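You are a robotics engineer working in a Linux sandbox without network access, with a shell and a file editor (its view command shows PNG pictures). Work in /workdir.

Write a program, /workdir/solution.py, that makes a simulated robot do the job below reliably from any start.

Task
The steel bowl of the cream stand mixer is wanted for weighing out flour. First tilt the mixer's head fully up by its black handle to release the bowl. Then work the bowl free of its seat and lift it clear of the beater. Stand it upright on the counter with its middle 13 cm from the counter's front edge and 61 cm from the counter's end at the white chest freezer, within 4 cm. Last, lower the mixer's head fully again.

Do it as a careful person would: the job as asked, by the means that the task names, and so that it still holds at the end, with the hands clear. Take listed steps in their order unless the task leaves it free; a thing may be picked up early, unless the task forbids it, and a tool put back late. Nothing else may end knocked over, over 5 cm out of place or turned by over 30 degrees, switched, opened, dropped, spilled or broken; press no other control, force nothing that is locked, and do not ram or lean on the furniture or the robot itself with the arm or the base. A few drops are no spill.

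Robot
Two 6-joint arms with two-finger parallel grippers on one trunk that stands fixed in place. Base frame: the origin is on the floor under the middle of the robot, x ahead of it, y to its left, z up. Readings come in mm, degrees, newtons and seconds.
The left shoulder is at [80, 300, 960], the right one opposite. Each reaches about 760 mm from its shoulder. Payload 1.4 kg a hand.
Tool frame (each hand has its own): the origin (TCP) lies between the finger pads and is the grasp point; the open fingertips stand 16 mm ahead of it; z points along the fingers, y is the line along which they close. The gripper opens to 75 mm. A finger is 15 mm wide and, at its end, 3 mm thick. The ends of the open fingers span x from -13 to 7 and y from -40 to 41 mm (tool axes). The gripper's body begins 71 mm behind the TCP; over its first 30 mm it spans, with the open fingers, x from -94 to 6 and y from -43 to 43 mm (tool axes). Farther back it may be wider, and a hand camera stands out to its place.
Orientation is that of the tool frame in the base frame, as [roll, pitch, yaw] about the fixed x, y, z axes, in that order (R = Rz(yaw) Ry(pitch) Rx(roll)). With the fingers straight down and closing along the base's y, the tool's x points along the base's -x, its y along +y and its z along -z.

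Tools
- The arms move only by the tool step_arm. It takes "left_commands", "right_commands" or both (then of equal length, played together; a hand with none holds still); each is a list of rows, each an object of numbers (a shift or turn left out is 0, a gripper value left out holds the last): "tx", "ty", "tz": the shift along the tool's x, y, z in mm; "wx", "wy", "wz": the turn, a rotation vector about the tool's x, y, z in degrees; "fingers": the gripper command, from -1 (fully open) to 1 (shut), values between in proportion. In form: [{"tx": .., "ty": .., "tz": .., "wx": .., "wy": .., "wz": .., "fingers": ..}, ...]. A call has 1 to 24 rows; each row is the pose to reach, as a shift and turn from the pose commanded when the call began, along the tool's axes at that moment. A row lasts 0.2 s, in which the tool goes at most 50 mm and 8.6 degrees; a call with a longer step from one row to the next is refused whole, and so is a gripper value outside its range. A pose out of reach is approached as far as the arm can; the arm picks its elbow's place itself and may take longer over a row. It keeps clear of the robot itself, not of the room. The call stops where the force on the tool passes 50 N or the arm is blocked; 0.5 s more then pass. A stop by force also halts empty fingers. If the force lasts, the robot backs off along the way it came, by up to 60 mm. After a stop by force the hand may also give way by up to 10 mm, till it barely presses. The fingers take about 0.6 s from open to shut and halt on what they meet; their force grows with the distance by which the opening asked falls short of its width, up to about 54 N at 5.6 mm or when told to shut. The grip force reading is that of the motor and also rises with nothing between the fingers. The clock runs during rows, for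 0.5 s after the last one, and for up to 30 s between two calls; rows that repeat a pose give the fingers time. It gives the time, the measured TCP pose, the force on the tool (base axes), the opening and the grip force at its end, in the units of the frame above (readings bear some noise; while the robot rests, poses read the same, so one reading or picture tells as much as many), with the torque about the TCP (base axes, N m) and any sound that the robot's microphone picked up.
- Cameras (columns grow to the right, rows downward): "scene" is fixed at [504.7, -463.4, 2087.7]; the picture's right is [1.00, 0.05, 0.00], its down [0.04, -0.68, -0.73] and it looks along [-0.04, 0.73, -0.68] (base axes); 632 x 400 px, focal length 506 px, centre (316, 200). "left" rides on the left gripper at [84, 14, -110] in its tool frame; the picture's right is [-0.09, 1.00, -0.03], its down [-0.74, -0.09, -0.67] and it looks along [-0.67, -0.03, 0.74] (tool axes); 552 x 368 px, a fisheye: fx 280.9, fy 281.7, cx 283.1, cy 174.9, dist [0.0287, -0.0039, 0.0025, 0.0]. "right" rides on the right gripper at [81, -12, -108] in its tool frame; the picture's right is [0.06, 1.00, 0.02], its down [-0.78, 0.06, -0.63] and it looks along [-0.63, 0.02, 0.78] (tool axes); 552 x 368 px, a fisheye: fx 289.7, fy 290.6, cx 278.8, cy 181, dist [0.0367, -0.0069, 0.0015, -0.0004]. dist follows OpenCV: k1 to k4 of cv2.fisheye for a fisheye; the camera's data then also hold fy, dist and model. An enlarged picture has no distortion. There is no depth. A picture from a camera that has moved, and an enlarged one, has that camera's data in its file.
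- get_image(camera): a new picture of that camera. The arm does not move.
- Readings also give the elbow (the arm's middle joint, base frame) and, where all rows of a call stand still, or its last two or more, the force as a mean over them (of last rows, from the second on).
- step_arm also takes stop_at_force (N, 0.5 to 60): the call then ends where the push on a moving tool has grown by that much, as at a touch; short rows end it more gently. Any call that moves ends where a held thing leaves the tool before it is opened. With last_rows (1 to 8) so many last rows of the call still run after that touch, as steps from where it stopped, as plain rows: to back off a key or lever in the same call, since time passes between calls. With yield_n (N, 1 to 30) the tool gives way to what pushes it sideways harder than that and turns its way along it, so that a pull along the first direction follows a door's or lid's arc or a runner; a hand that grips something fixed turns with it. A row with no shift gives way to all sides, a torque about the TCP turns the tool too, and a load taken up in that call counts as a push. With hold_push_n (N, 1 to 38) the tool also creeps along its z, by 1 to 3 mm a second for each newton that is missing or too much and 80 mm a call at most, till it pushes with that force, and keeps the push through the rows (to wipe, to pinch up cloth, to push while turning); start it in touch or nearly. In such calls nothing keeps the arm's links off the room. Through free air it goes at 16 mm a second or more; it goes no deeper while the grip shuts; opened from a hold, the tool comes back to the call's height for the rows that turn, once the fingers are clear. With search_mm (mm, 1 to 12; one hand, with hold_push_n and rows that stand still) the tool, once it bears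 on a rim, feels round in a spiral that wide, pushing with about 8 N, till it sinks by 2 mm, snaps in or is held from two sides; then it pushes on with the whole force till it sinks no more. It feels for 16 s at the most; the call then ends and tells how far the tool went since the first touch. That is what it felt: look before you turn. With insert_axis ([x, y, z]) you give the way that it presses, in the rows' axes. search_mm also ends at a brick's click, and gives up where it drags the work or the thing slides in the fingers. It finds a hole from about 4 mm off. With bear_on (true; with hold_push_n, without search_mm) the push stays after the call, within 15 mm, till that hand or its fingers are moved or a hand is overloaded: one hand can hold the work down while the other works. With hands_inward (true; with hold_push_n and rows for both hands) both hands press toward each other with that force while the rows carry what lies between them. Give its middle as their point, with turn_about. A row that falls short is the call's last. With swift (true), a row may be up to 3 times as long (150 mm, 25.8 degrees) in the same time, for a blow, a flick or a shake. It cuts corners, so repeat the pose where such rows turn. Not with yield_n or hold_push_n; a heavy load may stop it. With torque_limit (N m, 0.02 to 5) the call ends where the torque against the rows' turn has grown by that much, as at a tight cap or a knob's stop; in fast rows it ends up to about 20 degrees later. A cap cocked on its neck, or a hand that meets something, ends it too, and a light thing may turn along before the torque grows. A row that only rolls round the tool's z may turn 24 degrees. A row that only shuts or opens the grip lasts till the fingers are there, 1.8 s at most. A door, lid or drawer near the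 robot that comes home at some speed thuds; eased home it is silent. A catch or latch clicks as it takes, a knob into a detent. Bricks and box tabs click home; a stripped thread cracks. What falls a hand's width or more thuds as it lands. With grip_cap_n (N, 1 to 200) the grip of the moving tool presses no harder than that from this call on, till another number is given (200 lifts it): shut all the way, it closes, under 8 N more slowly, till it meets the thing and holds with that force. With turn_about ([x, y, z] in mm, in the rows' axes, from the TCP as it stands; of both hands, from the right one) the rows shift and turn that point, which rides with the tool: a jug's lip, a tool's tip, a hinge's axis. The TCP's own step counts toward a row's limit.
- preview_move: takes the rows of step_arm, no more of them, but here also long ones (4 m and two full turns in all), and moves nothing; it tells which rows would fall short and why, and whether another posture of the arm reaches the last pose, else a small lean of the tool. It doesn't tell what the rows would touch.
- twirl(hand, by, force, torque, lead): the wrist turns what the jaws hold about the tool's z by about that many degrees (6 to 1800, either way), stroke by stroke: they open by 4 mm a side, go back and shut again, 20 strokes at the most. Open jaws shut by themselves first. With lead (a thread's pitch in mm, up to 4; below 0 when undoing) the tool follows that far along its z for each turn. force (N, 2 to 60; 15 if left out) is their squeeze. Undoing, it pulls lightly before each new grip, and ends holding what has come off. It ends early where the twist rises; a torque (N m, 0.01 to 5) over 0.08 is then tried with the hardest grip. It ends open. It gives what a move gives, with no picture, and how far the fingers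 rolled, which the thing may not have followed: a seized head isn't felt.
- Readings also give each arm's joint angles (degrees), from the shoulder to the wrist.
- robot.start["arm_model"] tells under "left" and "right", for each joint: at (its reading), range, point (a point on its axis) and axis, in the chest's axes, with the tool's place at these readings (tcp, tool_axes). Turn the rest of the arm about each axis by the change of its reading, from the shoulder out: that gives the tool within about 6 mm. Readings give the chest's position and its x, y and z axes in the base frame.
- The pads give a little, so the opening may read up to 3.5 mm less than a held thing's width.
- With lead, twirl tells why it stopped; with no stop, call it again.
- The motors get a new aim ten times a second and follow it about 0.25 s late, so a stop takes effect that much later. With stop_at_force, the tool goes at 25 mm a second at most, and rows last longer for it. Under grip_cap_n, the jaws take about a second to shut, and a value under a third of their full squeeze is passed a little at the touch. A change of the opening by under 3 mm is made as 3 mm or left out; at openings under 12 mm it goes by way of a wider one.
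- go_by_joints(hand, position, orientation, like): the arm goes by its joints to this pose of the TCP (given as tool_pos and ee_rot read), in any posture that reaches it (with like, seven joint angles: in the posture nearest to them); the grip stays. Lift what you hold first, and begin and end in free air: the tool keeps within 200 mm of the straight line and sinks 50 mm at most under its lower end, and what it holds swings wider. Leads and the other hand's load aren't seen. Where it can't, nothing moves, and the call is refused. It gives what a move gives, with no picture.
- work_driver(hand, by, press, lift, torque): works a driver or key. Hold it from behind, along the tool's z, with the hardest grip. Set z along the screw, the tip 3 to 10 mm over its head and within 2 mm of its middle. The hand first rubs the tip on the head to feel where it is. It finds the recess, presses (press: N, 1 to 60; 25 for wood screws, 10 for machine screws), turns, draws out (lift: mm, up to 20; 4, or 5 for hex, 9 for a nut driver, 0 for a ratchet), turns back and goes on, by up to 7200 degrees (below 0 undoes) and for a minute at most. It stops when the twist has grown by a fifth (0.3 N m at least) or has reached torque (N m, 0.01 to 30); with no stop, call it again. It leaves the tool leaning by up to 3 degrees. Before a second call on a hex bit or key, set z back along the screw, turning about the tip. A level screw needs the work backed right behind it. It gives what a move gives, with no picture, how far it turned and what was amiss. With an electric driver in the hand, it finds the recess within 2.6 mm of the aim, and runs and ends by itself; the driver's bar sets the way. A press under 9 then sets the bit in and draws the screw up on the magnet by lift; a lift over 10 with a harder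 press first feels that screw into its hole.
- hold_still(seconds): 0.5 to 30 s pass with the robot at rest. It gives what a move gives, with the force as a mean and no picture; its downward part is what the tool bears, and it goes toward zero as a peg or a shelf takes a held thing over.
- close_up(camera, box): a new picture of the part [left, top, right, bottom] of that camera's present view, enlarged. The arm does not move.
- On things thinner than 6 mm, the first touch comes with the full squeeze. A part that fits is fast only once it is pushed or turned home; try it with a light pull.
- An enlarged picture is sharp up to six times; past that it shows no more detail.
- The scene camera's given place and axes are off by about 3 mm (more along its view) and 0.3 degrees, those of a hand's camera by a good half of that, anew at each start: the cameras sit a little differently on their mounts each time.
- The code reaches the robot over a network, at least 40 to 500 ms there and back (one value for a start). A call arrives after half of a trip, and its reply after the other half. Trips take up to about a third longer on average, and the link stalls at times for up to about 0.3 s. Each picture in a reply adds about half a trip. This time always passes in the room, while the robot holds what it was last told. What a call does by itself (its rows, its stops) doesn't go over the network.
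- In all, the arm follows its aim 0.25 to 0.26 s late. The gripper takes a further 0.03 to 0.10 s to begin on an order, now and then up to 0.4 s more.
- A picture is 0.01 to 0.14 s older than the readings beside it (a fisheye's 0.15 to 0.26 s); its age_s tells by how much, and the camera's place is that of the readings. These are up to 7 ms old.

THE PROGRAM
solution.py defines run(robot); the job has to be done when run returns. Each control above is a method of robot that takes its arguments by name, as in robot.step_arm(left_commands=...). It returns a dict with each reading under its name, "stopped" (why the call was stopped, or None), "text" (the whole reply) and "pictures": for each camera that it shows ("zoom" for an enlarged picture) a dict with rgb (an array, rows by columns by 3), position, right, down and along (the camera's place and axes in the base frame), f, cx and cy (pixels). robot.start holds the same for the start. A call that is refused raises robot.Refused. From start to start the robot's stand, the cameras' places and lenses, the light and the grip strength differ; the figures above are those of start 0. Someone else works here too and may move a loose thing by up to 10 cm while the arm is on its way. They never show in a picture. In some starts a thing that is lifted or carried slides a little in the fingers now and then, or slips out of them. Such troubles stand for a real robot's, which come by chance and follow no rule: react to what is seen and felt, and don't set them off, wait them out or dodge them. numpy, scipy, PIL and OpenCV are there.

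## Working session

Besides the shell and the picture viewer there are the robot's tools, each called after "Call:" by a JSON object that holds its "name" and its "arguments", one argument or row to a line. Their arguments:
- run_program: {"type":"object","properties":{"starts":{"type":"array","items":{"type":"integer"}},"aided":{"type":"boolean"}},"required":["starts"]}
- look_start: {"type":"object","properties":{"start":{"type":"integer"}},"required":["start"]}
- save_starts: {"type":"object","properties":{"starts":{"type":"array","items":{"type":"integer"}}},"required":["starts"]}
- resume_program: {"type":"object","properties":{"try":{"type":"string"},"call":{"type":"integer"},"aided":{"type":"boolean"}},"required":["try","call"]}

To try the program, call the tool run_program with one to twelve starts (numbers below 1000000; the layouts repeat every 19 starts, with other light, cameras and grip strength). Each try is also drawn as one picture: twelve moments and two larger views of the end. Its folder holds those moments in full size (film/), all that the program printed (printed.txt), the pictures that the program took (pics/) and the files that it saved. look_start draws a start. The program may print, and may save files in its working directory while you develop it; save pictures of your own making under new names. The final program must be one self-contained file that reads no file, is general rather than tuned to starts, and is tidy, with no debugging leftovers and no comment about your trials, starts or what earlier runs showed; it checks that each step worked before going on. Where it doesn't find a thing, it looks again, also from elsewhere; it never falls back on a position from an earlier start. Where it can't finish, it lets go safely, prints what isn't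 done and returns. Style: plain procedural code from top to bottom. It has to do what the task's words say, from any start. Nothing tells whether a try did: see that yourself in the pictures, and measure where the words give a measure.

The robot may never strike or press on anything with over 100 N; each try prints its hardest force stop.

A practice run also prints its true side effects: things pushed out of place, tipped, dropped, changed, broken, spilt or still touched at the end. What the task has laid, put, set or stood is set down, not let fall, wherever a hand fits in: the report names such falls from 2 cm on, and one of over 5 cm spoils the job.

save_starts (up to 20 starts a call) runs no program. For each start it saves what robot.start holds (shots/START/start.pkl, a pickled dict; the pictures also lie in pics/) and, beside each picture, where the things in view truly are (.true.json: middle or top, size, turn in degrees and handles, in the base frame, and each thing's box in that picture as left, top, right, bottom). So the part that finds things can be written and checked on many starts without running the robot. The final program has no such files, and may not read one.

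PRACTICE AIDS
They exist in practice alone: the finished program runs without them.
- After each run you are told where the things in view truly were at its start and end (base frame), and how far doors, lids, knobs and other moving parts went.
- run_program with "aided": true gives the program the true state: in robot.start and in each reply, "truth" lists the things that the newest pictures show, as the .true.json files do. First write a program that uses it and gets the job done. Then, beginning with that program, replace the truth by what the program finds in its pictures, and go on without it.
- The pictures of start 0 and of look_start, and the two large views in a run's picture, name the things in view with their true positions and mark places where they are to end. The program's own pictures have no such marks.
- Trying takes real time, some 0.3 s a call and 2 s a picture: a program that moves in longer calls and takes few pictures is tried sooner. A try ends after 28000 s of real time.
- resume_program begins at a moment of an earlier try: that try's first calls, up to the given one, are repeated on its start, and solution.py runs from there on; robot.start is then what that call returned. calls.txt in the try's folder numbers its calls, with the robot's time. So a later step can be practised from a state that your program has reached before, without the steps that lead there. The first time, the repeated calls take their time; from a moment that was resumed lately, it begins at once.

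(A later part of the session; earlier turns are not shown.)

View /workdir/dev/t.png

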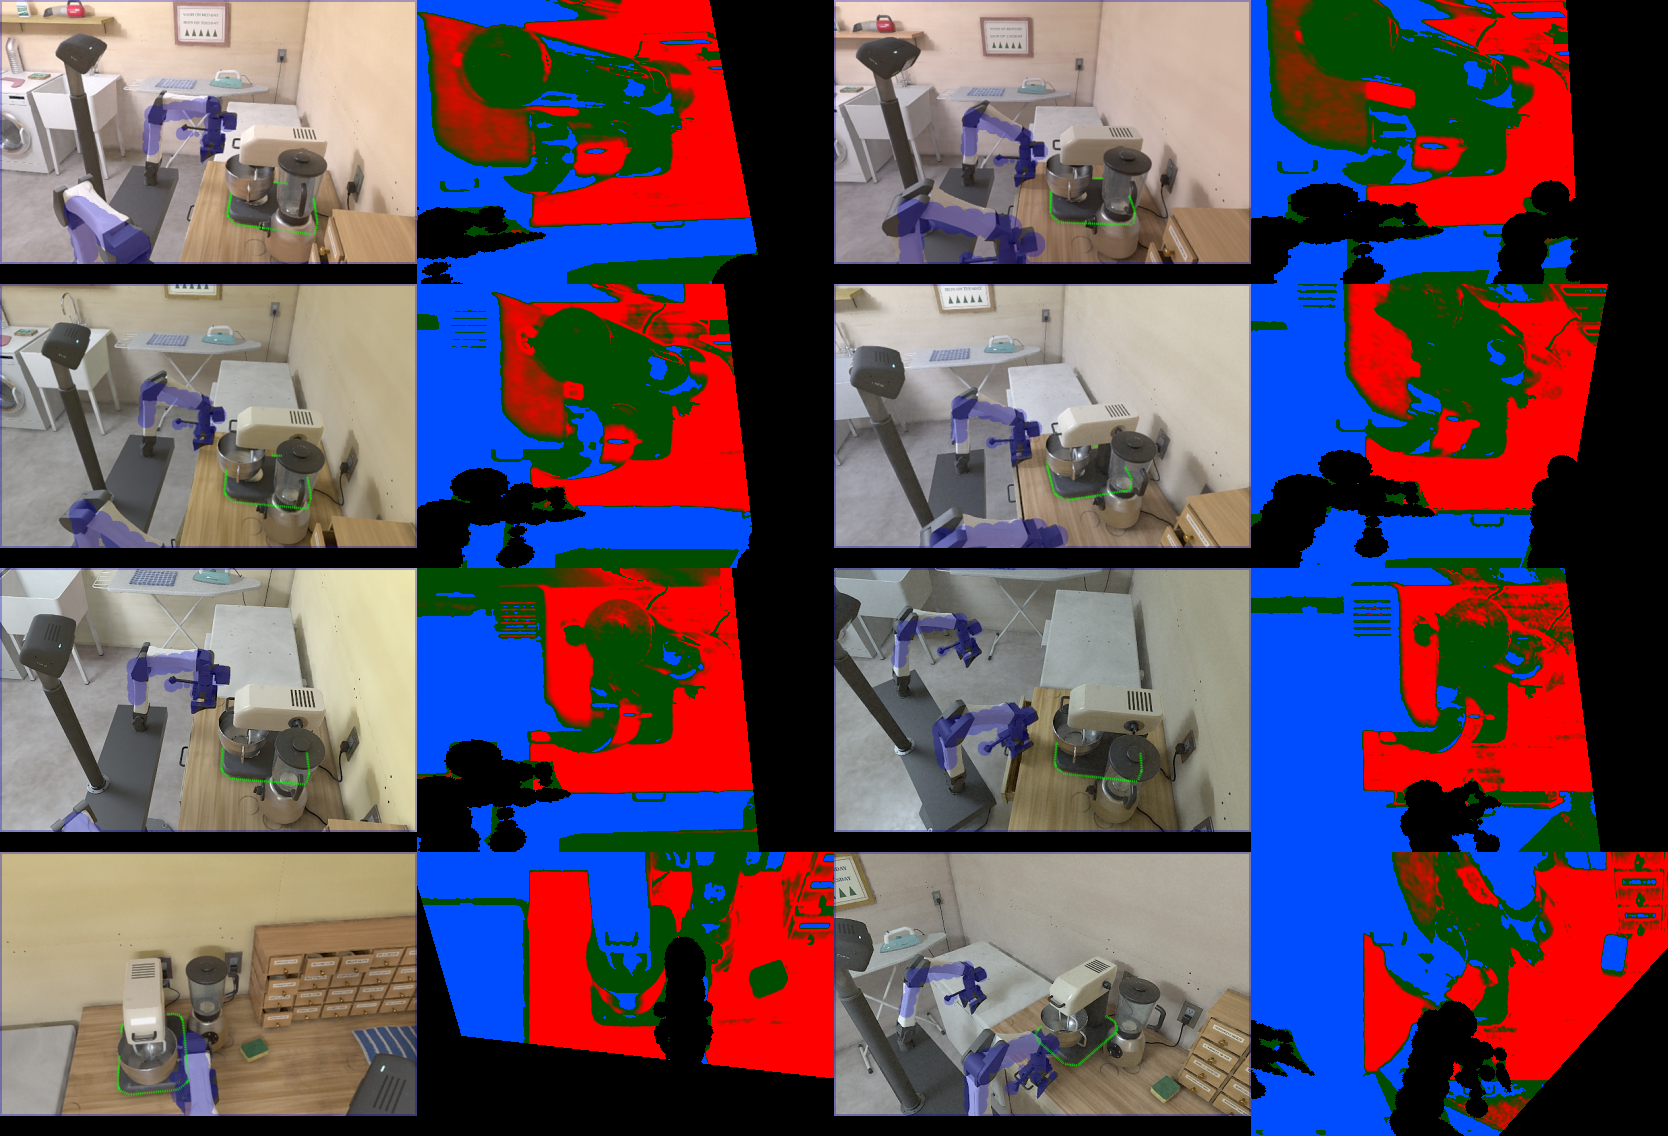

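```bash
cd /workdir && ls . parts dev runs && cat parts/a_base.py
```

```text
.:
dev
parts
pics
runs
shots
solution.py
start0

dev:
S.py
fitdata.pkl
fits.pkl
kin.py
reach.py
shape.py
sheet0.png
sheet12.png
sheet18.png
sheet6.png
sum.py
t.png
t1.py
t10.py
t2.py
t3.py
t4.py
t5.py
t6.py
t7.py
t8.py
t9.py
tile.py
vis.py

parts:
a_base.py
b_vision.py
c_find.py
d_counter.py
x_bowl.py
x_common.py
x_explore.py
x_shots.py

runs:
002_start0
002_start19
003_start7
004_start1
005_start1
006_start0
006_start10
006_start14
006_start17
006_start18
006_start3
006_start4
006_start7
"""Tilt the mixer's head up, stand its bowl on the counter, and lower the head again.

Lengths are in mm, angles in degrees. A pose is a 4 x 4 matrix in the robot's base frame.
The mixer's own frame has its origin on the counter under the middle of its foot, x to the
right of someone who faces it, y toward its back and z up.
"""
import itertools
from types import SimpleNamespace

import cv2
import numpy as np
from scipy.spatial import ConvexHull
from scipy.spatial.transform import Rotation

# The robot's arm.
UPPER_ARM, FOREARM, FOREARM_CRANK, WRIST_LINK = 264.0, 252.2, np.radians(13.76), 74.0
WRIST_TO_TCP = np.array([44.0, 0.0, 166.3])
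JOINT_LOW = np.array([-148.0, -88.0, 2.0, -88.0, 2.0, -118.0])
JOINT_HIGH = np.array([173.0, 118.0, 175.0, 88.0, 178.0, 118.0])
SIDE = {"left": 1, "right": -1}
UP = np.array([0.0, 0.0, 1.0])

# The mixer's shape, in its own frame, with the head down.
HINGE = np.array([0.0, 135.0, 232.0])
BAR = np.array([0.0, -168.0, 287.5])
FULL_TILT = 50.0
SEAT = np.array([0.0, -95.0, 41.0])
BOWL_RADIUS, BOWL_HEIGHT = 99.0, 150.0
WORKTOP_HEIGHT, TOP_THICKNESS = 880.0, 38.0


# ---------------------------------------------------------------- poses

def shift(x, y=None, z=None):
    pose = np.eye(4)
    pose[:3, 3] = x if y is None else (x, y, z)
    return pose


def turn(x=0.0, y=0.0, z=0.0):
    pose = np.eye(4)
    pose[:3, :3] = cv2.Rodrigues(np.radians([x, y, z]).astype(float))[0]
    return pose


def turn_of(pose):
    return Rotation.from_matrix(pose[:3, :3]).as_rotvec(degrees=True)


def about(point, motion):
    return shift(point) @ motion @ shift(-np.asarray(point))


def inverse(pose):
    return np.linalg.inv(pose)


def apply(pose, points):
    return np.asarray(points, float) @ pose[:3, :3].T + pose[:3, 3]


def length(vectors):
    return np.linalg.norm(vectors, axis=-1)


def unit(vectors):
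    return vectors / (length(vectors)[..., None] + 1e-12)


def nudged(pose, offset):
    """The pose shifted by offset[:3] and turned in place by offset[3:], in base axes."""
    return shift(offset[:3]) @ about(pose[:3, 3], turn(*offset[3:])) @ pose


def offset_between(start, end):
    return np.r_[end[:3, 3] - start[:3, 3], turn_of(end @ inverse(start))]


def line(start, end, step=20.0, step_turn=5.0):
    """Poses on the straight way from start (left out) to end."""
    offset = offset_between(start, end)
    count = int(max(length(offset[:3]) / step, length(offset[3:]) / step_turn)) + 1
    return [nudged(start, offset * k / count) for k in range(1, count + 1)]


def head_pose(mixer, tilt):
    return mixer @ about(HINGE, turn(x=-tilt))


# ---------------------------------------------------------------- the arm's geometry

def joints_for(hand, poses):
    """Joint angles for tool poses, and how far inside the arm's limits they lie."""
    side, poses = SIDE[hand], np.asarray(poses)
    tool_x, tool_y, tool_z, tcp = (poses[..., :3, k] for k in range(4))
    wrist = tcp - poses[..., :3, :3] @ WRIST_TO_TCP - [60, 300 * side, 960]
    swing = np.arctan2(wrist[..., 1], wrist[..., 0])
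    ahead = unit(wrist * [1, 1, 0])
    pitch = np.arctan2(-tool_z[..., 2], (tool_z * ahead).sum(-1))
    bend = np.arcsin(np.clip((tool_z * np.cross(UP, ahead)).sum(-1), -1, 1))
    top = ahead * np.sin(pitch)[..., None] + UP * np.cos(pitch)[..., None]
    roll = np.arctan2((tool_y * top).sum(-1), -(tool_x * top).sum(-1))
    out = length(wrist[..., :2]) - 20 - WRIST_LINK * np.cos(pitch)
    high = wrist[..., 2] + WRIST_LINK * np.sin(pitch)
    spare = UPPER_ARM + FOREARM - np.hypot(out, high)
    span = np.clip(np.hypot(out, high), 20, UPPER_ARM + FOREARM - 1e-6)
    upper = np.arctan2(high, out) + np.arccos(
        (UPPER_ARM ** 2 + span ** 2 - FOREARM ** 2) / (2 * UPPER_ARM * span))
    elbow = FOREARM_CRANK + np.arccos(
        (span ** 2 - UPPER_ARM ** 2 - FOREARM ** 2) / (2 * UPPER_ARM * FOREARM))
    joints = np.degrees(np.stack([-side * swing, np.pi / 2 - upper, elbow, pitch + upper - elbow,
                                  np.pi / 2 + side * bend, -side * roll], -1))
    margin = np.minimum(joints - JOINT_LOW, JOINT_HIGH - joints).min(-1)
    return joints, np.minimum(margin, spare)


def arm_at(hand, joints):
    """Tool poses for rows of joint angles, with elbow, wrist joint and wrist motor."""
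    side, q = SIDE[hand], np.radians(np.atleast_2d(joints)).T[..., None]
    ahead = np.cos(q[0]) * [1, 0, 0] - side * np.sin(q[0]) * [0, 1, 0]
    across = np.cross(UP, ahead)
    slope, pitch = q[1] + q[2] - FOREARM_CRANK, q[1] + q[2] + q[3] - np.pi / 2
    elbow = [60, 300 * side, 960] + 20 * ahead + UPPER_ARM * (np.sin(q[1]) * ahead + np.cos(q[1]) * UP)
    knuckle = elbow + FOREARM * (np.sin(slope) * ahead + np.cos(slope) * UP)
    link, top = np.cos(pitch) * ahead - np.sin(pitch) * UP, np.sin(pitch) * ahead + np.cos(pitch) * UP
    bend, roll = side * (q[4] - np.pi / 2), -side * q[5]
    tool_z = np.cos(bend) * link + np.sin(bend) * across
    tool_y = np.cos(roll) * np.cross(top, tool_z) + np.sin(roll) * top
    poses = np.tile(np.eye(4), (len(ahead), 1, 1))
    poses[:, :3, :3] = np.stack([np.cross(tool_y, tool_z), tool_y, tool_z], -1)
    wrist = knuckle + WRIST_LINK * link
    poses[:, :3, 3] = wrist + poses[:, :3, :3] @ WRIST_TO_TCP
    return poses, elbow, knuckle, wrist + 68 * top


def arm_balls(hand, joints, opening, fingers=True):
    """Middles and radii of balls that cover the arm and the hand."""
    poses, elbow, knuckle, motor = arm_at(hand, joints)
    jaw = [(-12, 16, -52, 18), (-45, 10, -55, 13), (-80, 10, -60, 14), (-15, 18, -70, 18), (-70, 18, -70, 18)]
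    if fingers:
        jaw += [(-3, 3, 10, 7), (-7, 6, -8, 10), (-10, 10, -28, 14)]
    balls = [(x, side * (opening / 2 + y), z, r) for x, y, z, r in jaw for side in (1, -1)]
    balls += [(x, y, -88, 22) for x in (-74, -14) for y in (-24, 24)]
    balls += [(-44, 0, -120, 34), (-44, 0, -165, 36), (-85, 0, -100, 20),
              (20, 0, -110, 14), (50, 0, -110, 16), (84, 0, -110, 30)]
    balls = np.array(balls, float)
    hand_middles = np.einsum("nij,kj->nki", poses[:, :3, :3], balls[:, :3]) + poses[:, None, :3, 3]
    upper = [elbow + ([60, 300 * SIDE[hand], 960] - elbow) * k / 5 for k in range(1, 4)]
    arm_middles = np.stack(upper + [elbow + (knuckle - elbow) * k / 5 for k in range(6)] + [motor], 1)
    return np.concatenate([hand_middles, arm_middles], 1), np.r_[balls[:, 3], np.full(10, 42.0)]


def box_distance(points, low, high):
    outside = np.maximum(np.asarray(low) - points, points - np.asarray(high))
    return length(np.maximum(outside, 0)) + np.minimum(outside.max(-1), 0)


def drum_distance(points, foot, radius, height):
    local = points - foot
    flat = np.stack([length(local[..., :2]), local[..., 2]], -1)
    return box_distance(flat, (-radius, 0), (radius, height))


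def room_distance(job, points, tilt, bowl):
    """Distance of points from the counter, the mixer, its neighbours' strip and the bowl."""
    local = apply(inverse(job.mixer), points)
    on_head = apply(inverse(head_pose(job.mixer, tilt)), points)
    distances = [local[..., 2],
                 box_distance(local, (-127, -175, 0), (127, 175, 45)),
                 box_distance(local, (-65, 45, 0), (65, 175, 240)),
                 box_distance(local, (135, -30, 0), (2000, 400, 400)),
                 box_distance(on_head, (-62, -143, 228), (62, 170, 350)),
                 box_distance(on_head, BAR - (40, 6, 6), BAR + (40, 30, 6)),
                 drum_distance(on_head, (0, -70, 200), 48, 40),
                 length(on_head - (0, -70, 135)) - 50,
                 length(on_head - (0, -70, 96)) - 22]
    if bowl is not None:
        distances.append(drum_distance(apply(inverse(bowl), points), (0, 0, 0), 104, BOWL_HEIGHT))
    return np.min(distances, 0)


def clearance(job, hand, joints, opening, tilt, bowl, fingers=True):
    """For each row of joint angles, the least gap between the arm and the room."""
    middles, radii = arm_balls(hand, joints, opening, fingers)
    return (room_distance(job, middles, tilt, bowl) - radii).min(-1)


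# ---------------------------------------------------------------- moving

def tool_pose(job, hand):
    pose = shift(job.reading[hand + "_tool_pos"])
    pose[:3, :3] = Rotation.from_euler("xyz", job.reading[hand + "_ee_rot"], degrees=True).as_matrix()
    return pose


def joints_now(job, hand):
    return np.delete(job.reading[hand + "_joint angles"], 2)


def opening_now(job, hand):
    return job.reading[hand + "_grip_width"]


def follow(job, hand, poses, opening=None, **options):
    """Command the hand through the poses, one row each. False if the robot stopped it."""
    for first in range(0, len(poses), 24):
        rows, part = [], poses[first:first + 24]
        for pose in part:
            step = inverse(job.aim[hand]) @ pose
            row = dict(zip(("tx", "ty", "tz", "wx", "wy", "wz"), np.r_[step[:3, 3], turn_of(step)].tolist()))
            if opening is not None:
                row["fingers"] = float(1 - opening / 37.5)
            rows.append(row)
        job.reading = job.robot.step_arm(**{hand + "_commands": rows}, **options)
        if job.reading["stopped"]:
            job.aim[hand] = tool_pose(job, hand)
            return False
        job.aim[hand] = part[-1]
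    return True


def set_fingers(job, hand, opening, **options):
    follow(job, hand, [job.aim[hand]] * 3, opening, **options)


def go_straight(job, hand, target, step=15.0, within=2.5, **options):
    """Bring the read pose to the target, making up for the joints' softness."""
    for _ in range(3):
        offset = offset_between(tool_pose(job, hand), target)
        if length(offset[:3]) < within and length(offset[3:]) < within:
            break
        if not follow(job, hand, line(job.aim[hand], nudged(job.aim[hand], offset), step), **options):
            return False
    return True


def joint_way(stops):
    way = [stops[0]]
    for start, end in zip(stops, stops[1:]):
        way += list(np.linspace(start, end, int(np.abs(end - start).sum() / 6) + 2)[1:])
    return np.array(way)


def travel(job, hand, target, opening):
    """Take the empty hand through free air to the target, round whatever is in the way."""
    start, end = joints_now(job, hand), joints_for(hand, target)[0]
    widest = max(opening, opening_now(job, hand))
    wanted = min(40, clearance(job, hand, [start, end], widest, job.tilt, job.bowl).min() - 1)
    chance = np.random.default_rng(0)
    best_cost, best = np.inf, None
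    for spread in np.linspace(0, 40, 250):
        vias = [np.clip(start + (end - start) * k / 3 + chance.normal(0, spread, 6), JOINT_LOW + 3, JOINT_HIGH - 3)
                for k in (1, 2)]
        way = joint_way([start, *vias, end])
        lack = max(0, wanted - clearance(job, hand, way, widest, job.tilt, job.bowl).min())
        cost = length(np.diff(way, axis=0)).sum() + 20 * lack
        if cost < best_cost and lack < max(wanted - 10, 3):
            best_cost, best = cost, way
        if lack == 0:
            break
    if best is None:
        raise RuntimeError("the arm finds no free way")
    poses = list(arm_at(hand, best)[0])
    rows = [pose for a, b in zip([job.aim[hand]] + poses, poses) for pose in line(a, b, 40, 8)]
    if not follow(job, hand, rows + rows[-1:], opening):
        raise RuntimeError("the arm was stopped on its way: " + job.reading["stopped"])
    go_straight(job, hand, target, within=4)
```

```bash
cd /workdir && cat parts/b_vision.py
```

```text
# ---------------------------------------------------------------- what the mixer looks like

HEAD_CORNERS = [(46.3, 157.6, 351.8), (45.7, 169.4, 343.6), (52.2, -87.0, 348.6), (61.9, 147.5, 344.3), (60.3, -90.8, 344.8), (58.5, 160.6, 342.5), (58.6, 157.9, 269.8), (62.2, 111.4, 236.5), (54.1, 136.7, 231.3), (61.9, -104.4, 235.3), (42.7, -129.0, 228.0), (46.7, -140.6, 235.3), (58.9, -133.0, 235.9), (58.6, -133.4, 308.5), (40.1, -143.5, 316.8)]
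FOOT_CORNERS = [(121.0, 161.7, -7.6), (89.3, 174.1, 6.0), (126.3, -135.2, -3.4), (85.1, -171.1, -1.1), (122.6, 122.8, 35.2), (91.1, 170.4, 30.2), (123.2, -130.3, 25.2), (115.7, -162.5, 18.3), (113.5, 161.9, 26.7), (95.0, -160.0, 38.0)]
COLUMN_CORNERS = [(70.5, 68.8, 7.5), (53.4, 150.5, 34.5), (51.0, 60.5, 228.8), (49.6, 147.0, 231.1)]
HANDLE_PATH = [(34.2, -150.7, 287.7), (33.7, -161.7, 287.7), (27.7, -168.2, 287.5)]
HANDLE_RADIUS = 5.0
VENTS = (40.1, 56.8, 14.1, 3.5, 348.9)
HUB = (-71.5, 43.2, 206.2, 229.4)
BOWL_RINGS = [(44.2, -0.0), (69.1, 24.7), (86.0, 44.0), (93.5, 70.3), (99.4, 92.4), (100.0, 149.0)]
DARK, EITHER = 1, 0


def ring(radius, height, count=48):
    angles = np.arange(count) * 2 * np.pi / count
    return np.stack([radius * np.cos(angles), radius * np.sin(angles), np.full(count, height)], 1)


def mirrored(corners):
    return np.vstack([corners, np.array(corners)[::-1] * [-1, 1, 1]]).astype(float)


def solid(name, part, shade, corners):
    faces = np.unique(ConvexHull(corners).equations.round(4), axis=0)
    return SimpleNamespace(name=name, part=part, shade=shade, corners=corners, faces=faces)


def make_solids():
    return [solid("head", "head", EITHER, mirrored(HEAD_CORNERS)),
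          solid("hub", "head", DARK, np.vstack([ring(HUB[1], z, 20) for z in HUB[2:]]) + [0, HUB[0], 0]),
          solid("foot", "body", DARK, mirrored(FOOT_CORNERS)),
          solid("column", "body", DARK, mirrored(COLUMN_CORNERS)),
          solid("belly", "bowl", EITHER, np.vstack([ring(*size, 32) for size in BOWL_RINGS]))]


SOLIDS = make_solids()


def silhouette(corners, eye):
    """The edges that outline a convex solid as seen from the eye, clockwise."""
    rays = corners - eye
    along = unit(unit(rays).mean(0))
    right = unit(np.cross(along, UP))
    flat = np.stack([rays @ right, rays @ np.cross(along, right)], 1) / np.maximum(rays @ along, 1)[:, None]
    loop = corners[ConvexHull(flat).vertices]
    return loop, np.roll(loop, -1, 0)


def spread_along(starts, ends, spacing):
    """Evenly spaced points on the edges, with the edges' directions."""
    reached = np.cumsum(length(ends - starts))
    places = np.arange(spacing / 2, reached[-1], spacing)
    edge = np.searchsorted(reached, places)
    ways = unit(ends - starts)[edge]
    return ends[edge] - ways * (reached[edge] - places)[:, None], ways


def ray_span(faces, eye, points):
    """Where the rays to the points enter and leave a convex solid, in mm beyond each point."""
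    rates = unit(points - eye) @ faces[:, :3].T + 1e-12
    hits = -(faces[:, :3] @ eye + faces[:, 3]) / rates - length(points - eye)[:, None]
    return np.where(rates < 0, hits, -np.inf).max(1), np.where(rates > 0, hits, np.inf).min(1)


def part_poses(scene):
    return {"body": scene.mixer, "head": head_pose(scene.mixer, scene.tilt), "bowl": scene.bowl}


def outline(scene, eye, spacing=8.0):
    """Points on the edges of mixer and bowl that the eye can see, each in its part's frame."""
    poses = part_poses(scene)
    eyes = {part: apply(inverse(pose), eye) for part, pose in poses.items()}
    groups = []
    for body in SOLIDS:
        starts, ends = silhouette(body.corners, eyes[body.part])
        points, ways = spread_along(starts, ends, spacing)
        keep = (points[:, 2] < BOWL_HEIGHT - 8) | (body.part != "bowl")
        groups.append((body.name, body.part, body.shade, points[keep], unit(np.cross(ways, points - eyes[body.part]))[keep]))
    path = mirrored(HANDLE_PATH)
    points, ways = spread_along(path[:-1], path[1:], spacing / 2.5)
    for side in (1, -1):
        outward = side * unit(np.cross(ways, points - eyes["head"]))
        groups.append(("handle", "head", DARK, points + HANDLE_RADIUS * outward, outward))
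    half_length, first, pitch, half_width, height = VENTS
    slot = np.array([(x, y, 0, 0, y, 0) for x in (-0.7, 0, 0.7) for y in (1, -1)] + [(x, 0, 0, x, 0, 0) for x in (1, -1)])
    for k in range(6):
        groups.append(("vents", "head", DARK, slot[:, :3] * (half_length, half_width, 0) + (0, first + k * pitch, height + 0.5), slot[:, 3:]))
    rim = ring(BOWL_RADIUS, BOWL_HEIGHT - 1, int(700 / spacing))
    groups.append(("rim", "bowl", EITHER, rim, unit(np.cross(np.cross(UP, rim), rim - eyes["bowl"]))))
    name, part, shade = (np.repeat([group[k] for group in groups], [len(group[3]) for group in groups]) for k in range(3))
    marks = SimpleNamespace(name=name, part=part, shade=shade, point=np.vstack([group[3] for group in groups]),
                            outward=np.vstack([group[4] for group in groups]))
    world = placed(scene, marks.part, marks.point)
    nearest, backdrop = np.full(len(name), np.inf), np.full(len(name), EITHER)
    for body in SOLIDS:
        enters, leaves = ray_span(body.faces, eyes[body.part], apply(inverse(poses[body.part]), world))
        own = (name == body.name) | ((part == "bowl") & (body.part == "bowl"))
        first = (enters < leaves) & (enters < nearest) & ~own
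        nearest[first], backdrop[first] = enters[first], body.shade
    return chosen(marks, (nearest > -3) & ((shade != DARK) | (backdrop != DARK)))


def chosen(marks, which):
    return SimpleNamespace(**{key: value[which] for key, value in vars(marks).items()})


def placed(scene, parts, points):
    world = np.empty_like(points)
    for part, pose in part_poses(scene).items():
        world[parts == part] = apply(pose, points[parts == part])
    return world


# ---------------------------------------------------------------- pictures

def project(picture, points):
    rays = np.asarray(points, float) - picture["position"]
    x, y, z = (rays @ picture[axis] for axis in ("right", "down", "along"))
    if picture.get("model") == "fisheye":
        angle = np.arctan2(np.hypot(x, y), z)
        scale = angle * np.polyval(np.r_[picture["dist"][::-1], 1], angle ** 2) / (np.hypot(x, y) + 1e-9)
    else:
        scale = 1 / np.maximum(z, 1e-3)
    return np.stack([picture["cx"] + picture["f"] * scale * x,
                     picture["cy"] + picture.get("fy", picture["f"]) * scale * y], -1) - 0.5


def sample(image, pixels):
    """The image's values at the pixels; zero outside it."""
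    grid = np.asarray(pixels, np.float32).reshape(-1, pixels.shape[-2], 2)
    return cv2.remap(image, grid, None, cv2.INTER_LINEAR).reshape(pixels.shape[:-1] + image.shape[2:])


def prepare(job, picture, camera):
    """Add to a picture its smoothed colours and the mask of what the robot itself leaves free."""
    free = np.zeros(picture["rgb"].shape[:2], np.uint8)
    free[3:-3, 3:-3] = 1
    if picture.get("model") == "fisheye":
        free &= cv2.erode((cv2.blur(picture["rgb"].max(2), (5, 5)) > 2).astype(np.uint8), np.ones((15, 15)))
    for hand in SIDE:
        if hand == camera:
            half, tool = opening_now(job, hand) / 2, tool_pose(job, hand)
            finger = [(x, half + y, 18) for x in (-14, 8) for y in (-2, 6)]
            finger += [(x, half + y, -60) for x in (-60, 8) for y in (-2, 38)]
            body = [(x, y, z) for x in (-94, 10) for y in (-48, 0, 48) for z in (-58, -130)]
            for corners in (finger, np.array(finger) * [1, -1, 1], body):
                cv2.fillConvexPoly(free, cv2.convexHull(project(picture, apply(tool, corners)).astype(np.int32)), 0)
        elif camera == "scene":
            middles, radii = arm_balls(hand, joints_now(job, hand), opening_now(job, hand))
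            sizes = picture["f"] * radii / length(middles[0] - picture["position"])
            for pixel, size in zip(project(picture, middles[0]), sizes):
                cv2.circle(free, tuple(np.clip(pixel, -1e5, 1e5).astype(int).tolist()), int(size), 0, -1)
    smooth = cv2.GaussianBlur(picture["rgb"].astype(np.float32), (0, 0), 0.8)
    return dict(picture, free=free.astype(np.float32), smooth=smooth)


def edge_offsets(picture, pixels, normals, shade, reach):
    """How far along each normal the best edge lies, and how distinct it is (0 to 1)."""
    steps = np.arange(-int(reach) - 2, int(reach) + 3)
    spots = pixels[:, None] + steps[:, None] * normals[:, None]
    sideways = (normals[:, ::-1] * [1, -1])[:, None]
    colours = sum(sample(picture["smooth"], spots + k * sideways) for k in (-1.5, 0, 1.5)) / 3
    change = colours[:, 2:] - colours[:, :-2]
    slope = np.where(shade[:, None] == EITHER, length(change) / 1.73, shade[:, None] * change.mean(-1))
    peaks = (slope[:, 1:-1] >= slope[:, :-2]) & (slope[:, 1:-1] > slope[:, 2:])
    contrast = np.maximum(slope[:, 1:-1] - 2, 0) / (colours[:, 2:-2].mean(-1) + 30)
    distinct = peaks * (sample(picture["free"], spots[:, 2:-2]) > 0.99) * contrast / (contrast + 0.08)
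    rows = np.arange(len(pixels))
    best = (distinct * np.exp(-0.5 * (steps[2:-2] / reach) ** 2)).argmax(1)
    before, at, after = (slope[rows, best + k] for k in range(3))
    fraction = np.clip((after - before) / np.maximum(2 * (2 * at - before - after), 1e-6), -0.5, 0.5)
    return steps[2:-2][best] + fraction, distinct[rows, best]


def edge_distances(picture):
    """Maps of the distance to the nearest edge, for each of 12 directions from dark to bright."""
    light = 100 * np.log(cv2.GaussianBlur(picture["smooth"], (0, 0), 0.8) + 25)
    across, down = cv2.Sobel(light, -1, 1, 0), cv2.Sobel(light, -1, 0, 1)
    edges = (cv2.Canny(across.astype(np.int16), down.astype(np.int16), 18, 40, L2gradient=True) > 0) & (picture["free"] > 0)
    direction = np.arctan2(down.sum(-1), across.sum(-1))
    return np.array([cv2.distanceTransform(np.uint8(~(edges & (np.cos(direction - k * np.pi / 6) > 0.88))), cv2.DIST_L2, 3)
                     for k in range(12)])


def mismatch(picture, maps, pixels, normals, shade, cap):
    """For each row of pixels, how badly they lie on edges of the right kind (0 to 1)."""
    height, width = picture["free"].shape
    u, v = (np.clip(pixels[..., k] + 0.5, 0, size - 1).astype(int) for k, size in enumerate((width, height)))
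    direction = np.round(np.arctan2(normals[:, 1], normals[:, 0]) * 6 / np.pi).astype(int)
    distance = np.minimum(maps[direction % 12, v, u], maps[(direction + 6 * (shade == EITHER)) % 12, v, u])
    return np.where(picture["free"][v, u] > 0, np.minimum(distance / cap, 1), 0.7).mean(-1)


# ---------------------------------------------------------------- fitting the shape to pictures

def varied(scene, change):
    """The scene moved as a whole (6 numbers), its head tilted (1) and its bowl moved (6)."""
    whole = shift(change[:3]) @ about(scene.pivot, turn(*change[3:6]))
    rim = shift(0, 0, BOWL_HEIGHT)
    bowl = nudged(scene.bowl @ rim, change[7:]) @ inverse(rim)
    return SimpleNamespace(mixer=whole @ scene.mixer, tilt=scene.tilt + change[6], bowl=whole @ bowl,
                           pivot=scene.pivot, whole=whole)


def in_picture(picture, scene, marks):
    """The marks' pixels and their outward normals."""
    pixels = project(picture, placed(scene, marks.part, marks.point))
    beyond = project(picture, placed(scene, marks.part, marks.point + 0.5 * marks.outward))
    along = np.cross(marks.outward, UP)
    aside = unit(project(picture, placed(scene, marks.part, marks.point + 0.5 * along)) - pixels)
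    normals = beyond - pixels
    normals -= (marks.name == "vents")[:, None] * (normals * aside).sum(1, keepdims=True) * aside
    return pixels, unit(normals)


def linearised(picture, scene, change, doubt, names, spacing=8.0):
    """The visible marks, their pixels and normals, and how the pixels move with the change."""
    now = varied(scene, change)
    marks = outline(now, picture["position"], spacing)
    marks = chosen(marks, np.isin(marks.name, names))
    pixels, normals = in_picture(picture, now, marks)
    flow = np.zeros(pixels.shape + (len(change),))
    for k in np.flatnonzero(doubt):
        moved = varied(scene, change + 0.01 * np.eye(len(change))[k])
        flow[..., k] = (project(picture, placed(moved, marks.part, marks.point)) - pixels) / 0.01
    return marks, pixels, normals, flow


def search(picture, scene, doubt, names):
    """A rough fit: a crowd of guesses within the doubt, thinned out and narrowed in rounds."""
    maps, chance = edge_distances(picture), np.random.default_rng(0)
    crowd = np.zeros((1, len(doubt)))
    for scatter, cap in ((1.2, 14), (0.5, 12), (0.35, 10), (0.25, 8), (0.15, 6), (0.1, 5), (0.06, 4), (0.04, 3)):
        around = crowd[0]
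        marks, pixels, normals, flow = linearised(picture, scene, around * doubt, doubt, names, 12.0)
        if len(pixels) == 0:
            break
        crowd = np.vstack([crowd, chance.choice(crowd, 3000) + chance.normal(0, scatter, (3000, len(doubt))) * (doubt > 0)])
        guesses = pixels + np.tensordot((crowd - around) * doubt, flow, (1, 2))
        cost = mismatch(picture, maps, guesses, normals, marks.shade, cap) + 0.003 * (crowd ** 2).sum(1)
        crowd = crowd[np.argsort(cost)[:40]]
    return crowd[0] * doubt


def refine(pictures, scene, doubt, names, change, reaches=(8, 6, 4, 3, 3)):
    """Pull the shape's edges onto those in the pictures. Tells which share of each was found."""
    for reach in reaches:
        rows, gaps, weights, kinds = [], [], [], []
        for picture in pictures:
            marks, pixels, normals, flow = linearised(picture, scene, change, doubt, names)
            if len(pixels) == 0:
                continue
            scale = max(1, picture["f"] / length(apply(scene.mixer, BAR) - picture["position"]))
            offsets, distinct = edge_offsets(picture, pixels, normals, marks.shade, reach * scale)
            shown = sample(picture["free"], pixels) > 0.99
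            rows += list((normals[..., None] * flow).sum(1)[shown] * doubt / scale)
            gaps += list(offsets[shown] / scale)
            weights += list(distinct[shown])
            kinds += list(marks.name[shown])
        rows, gaps, weights, kinds = np.reshape(rows, (-1, len(doubt))), np.array(gaps), np.array(weights), np.array(kinds)
        step, left = np.zeros(len(doubt)), gaps
        for _ in range(6):
            pull = 0.3 * weights / (1 + (3 * left / reach) ** 2) ** 2
            step = np.linalg.solve(rows.T * pull @ rows + np.eye(len(doubt)),
                                   rows.T @ (pull * gaps) - change / np.maximum(doubt, 1e-9))
            left = gaps - rows @ step
        change = change + step * doubt
    fit = varied(scene, change)
    matched = (np.abs(left) < 1.5) & (weights > 0.25)
    fit.change = change
    fit.count = {name: int(matched[kinds == name].sum()) for name in names}
    fit.share = {name: fit.count[name] / max(int((kinds == name).sum()), 25) for name in names}
    fit.doubt = doubt * np.sqrt(np.diag(np.linalg.inv(rows.T * pull @ rows + np.eye(len(doubt)))))
    return fit
```

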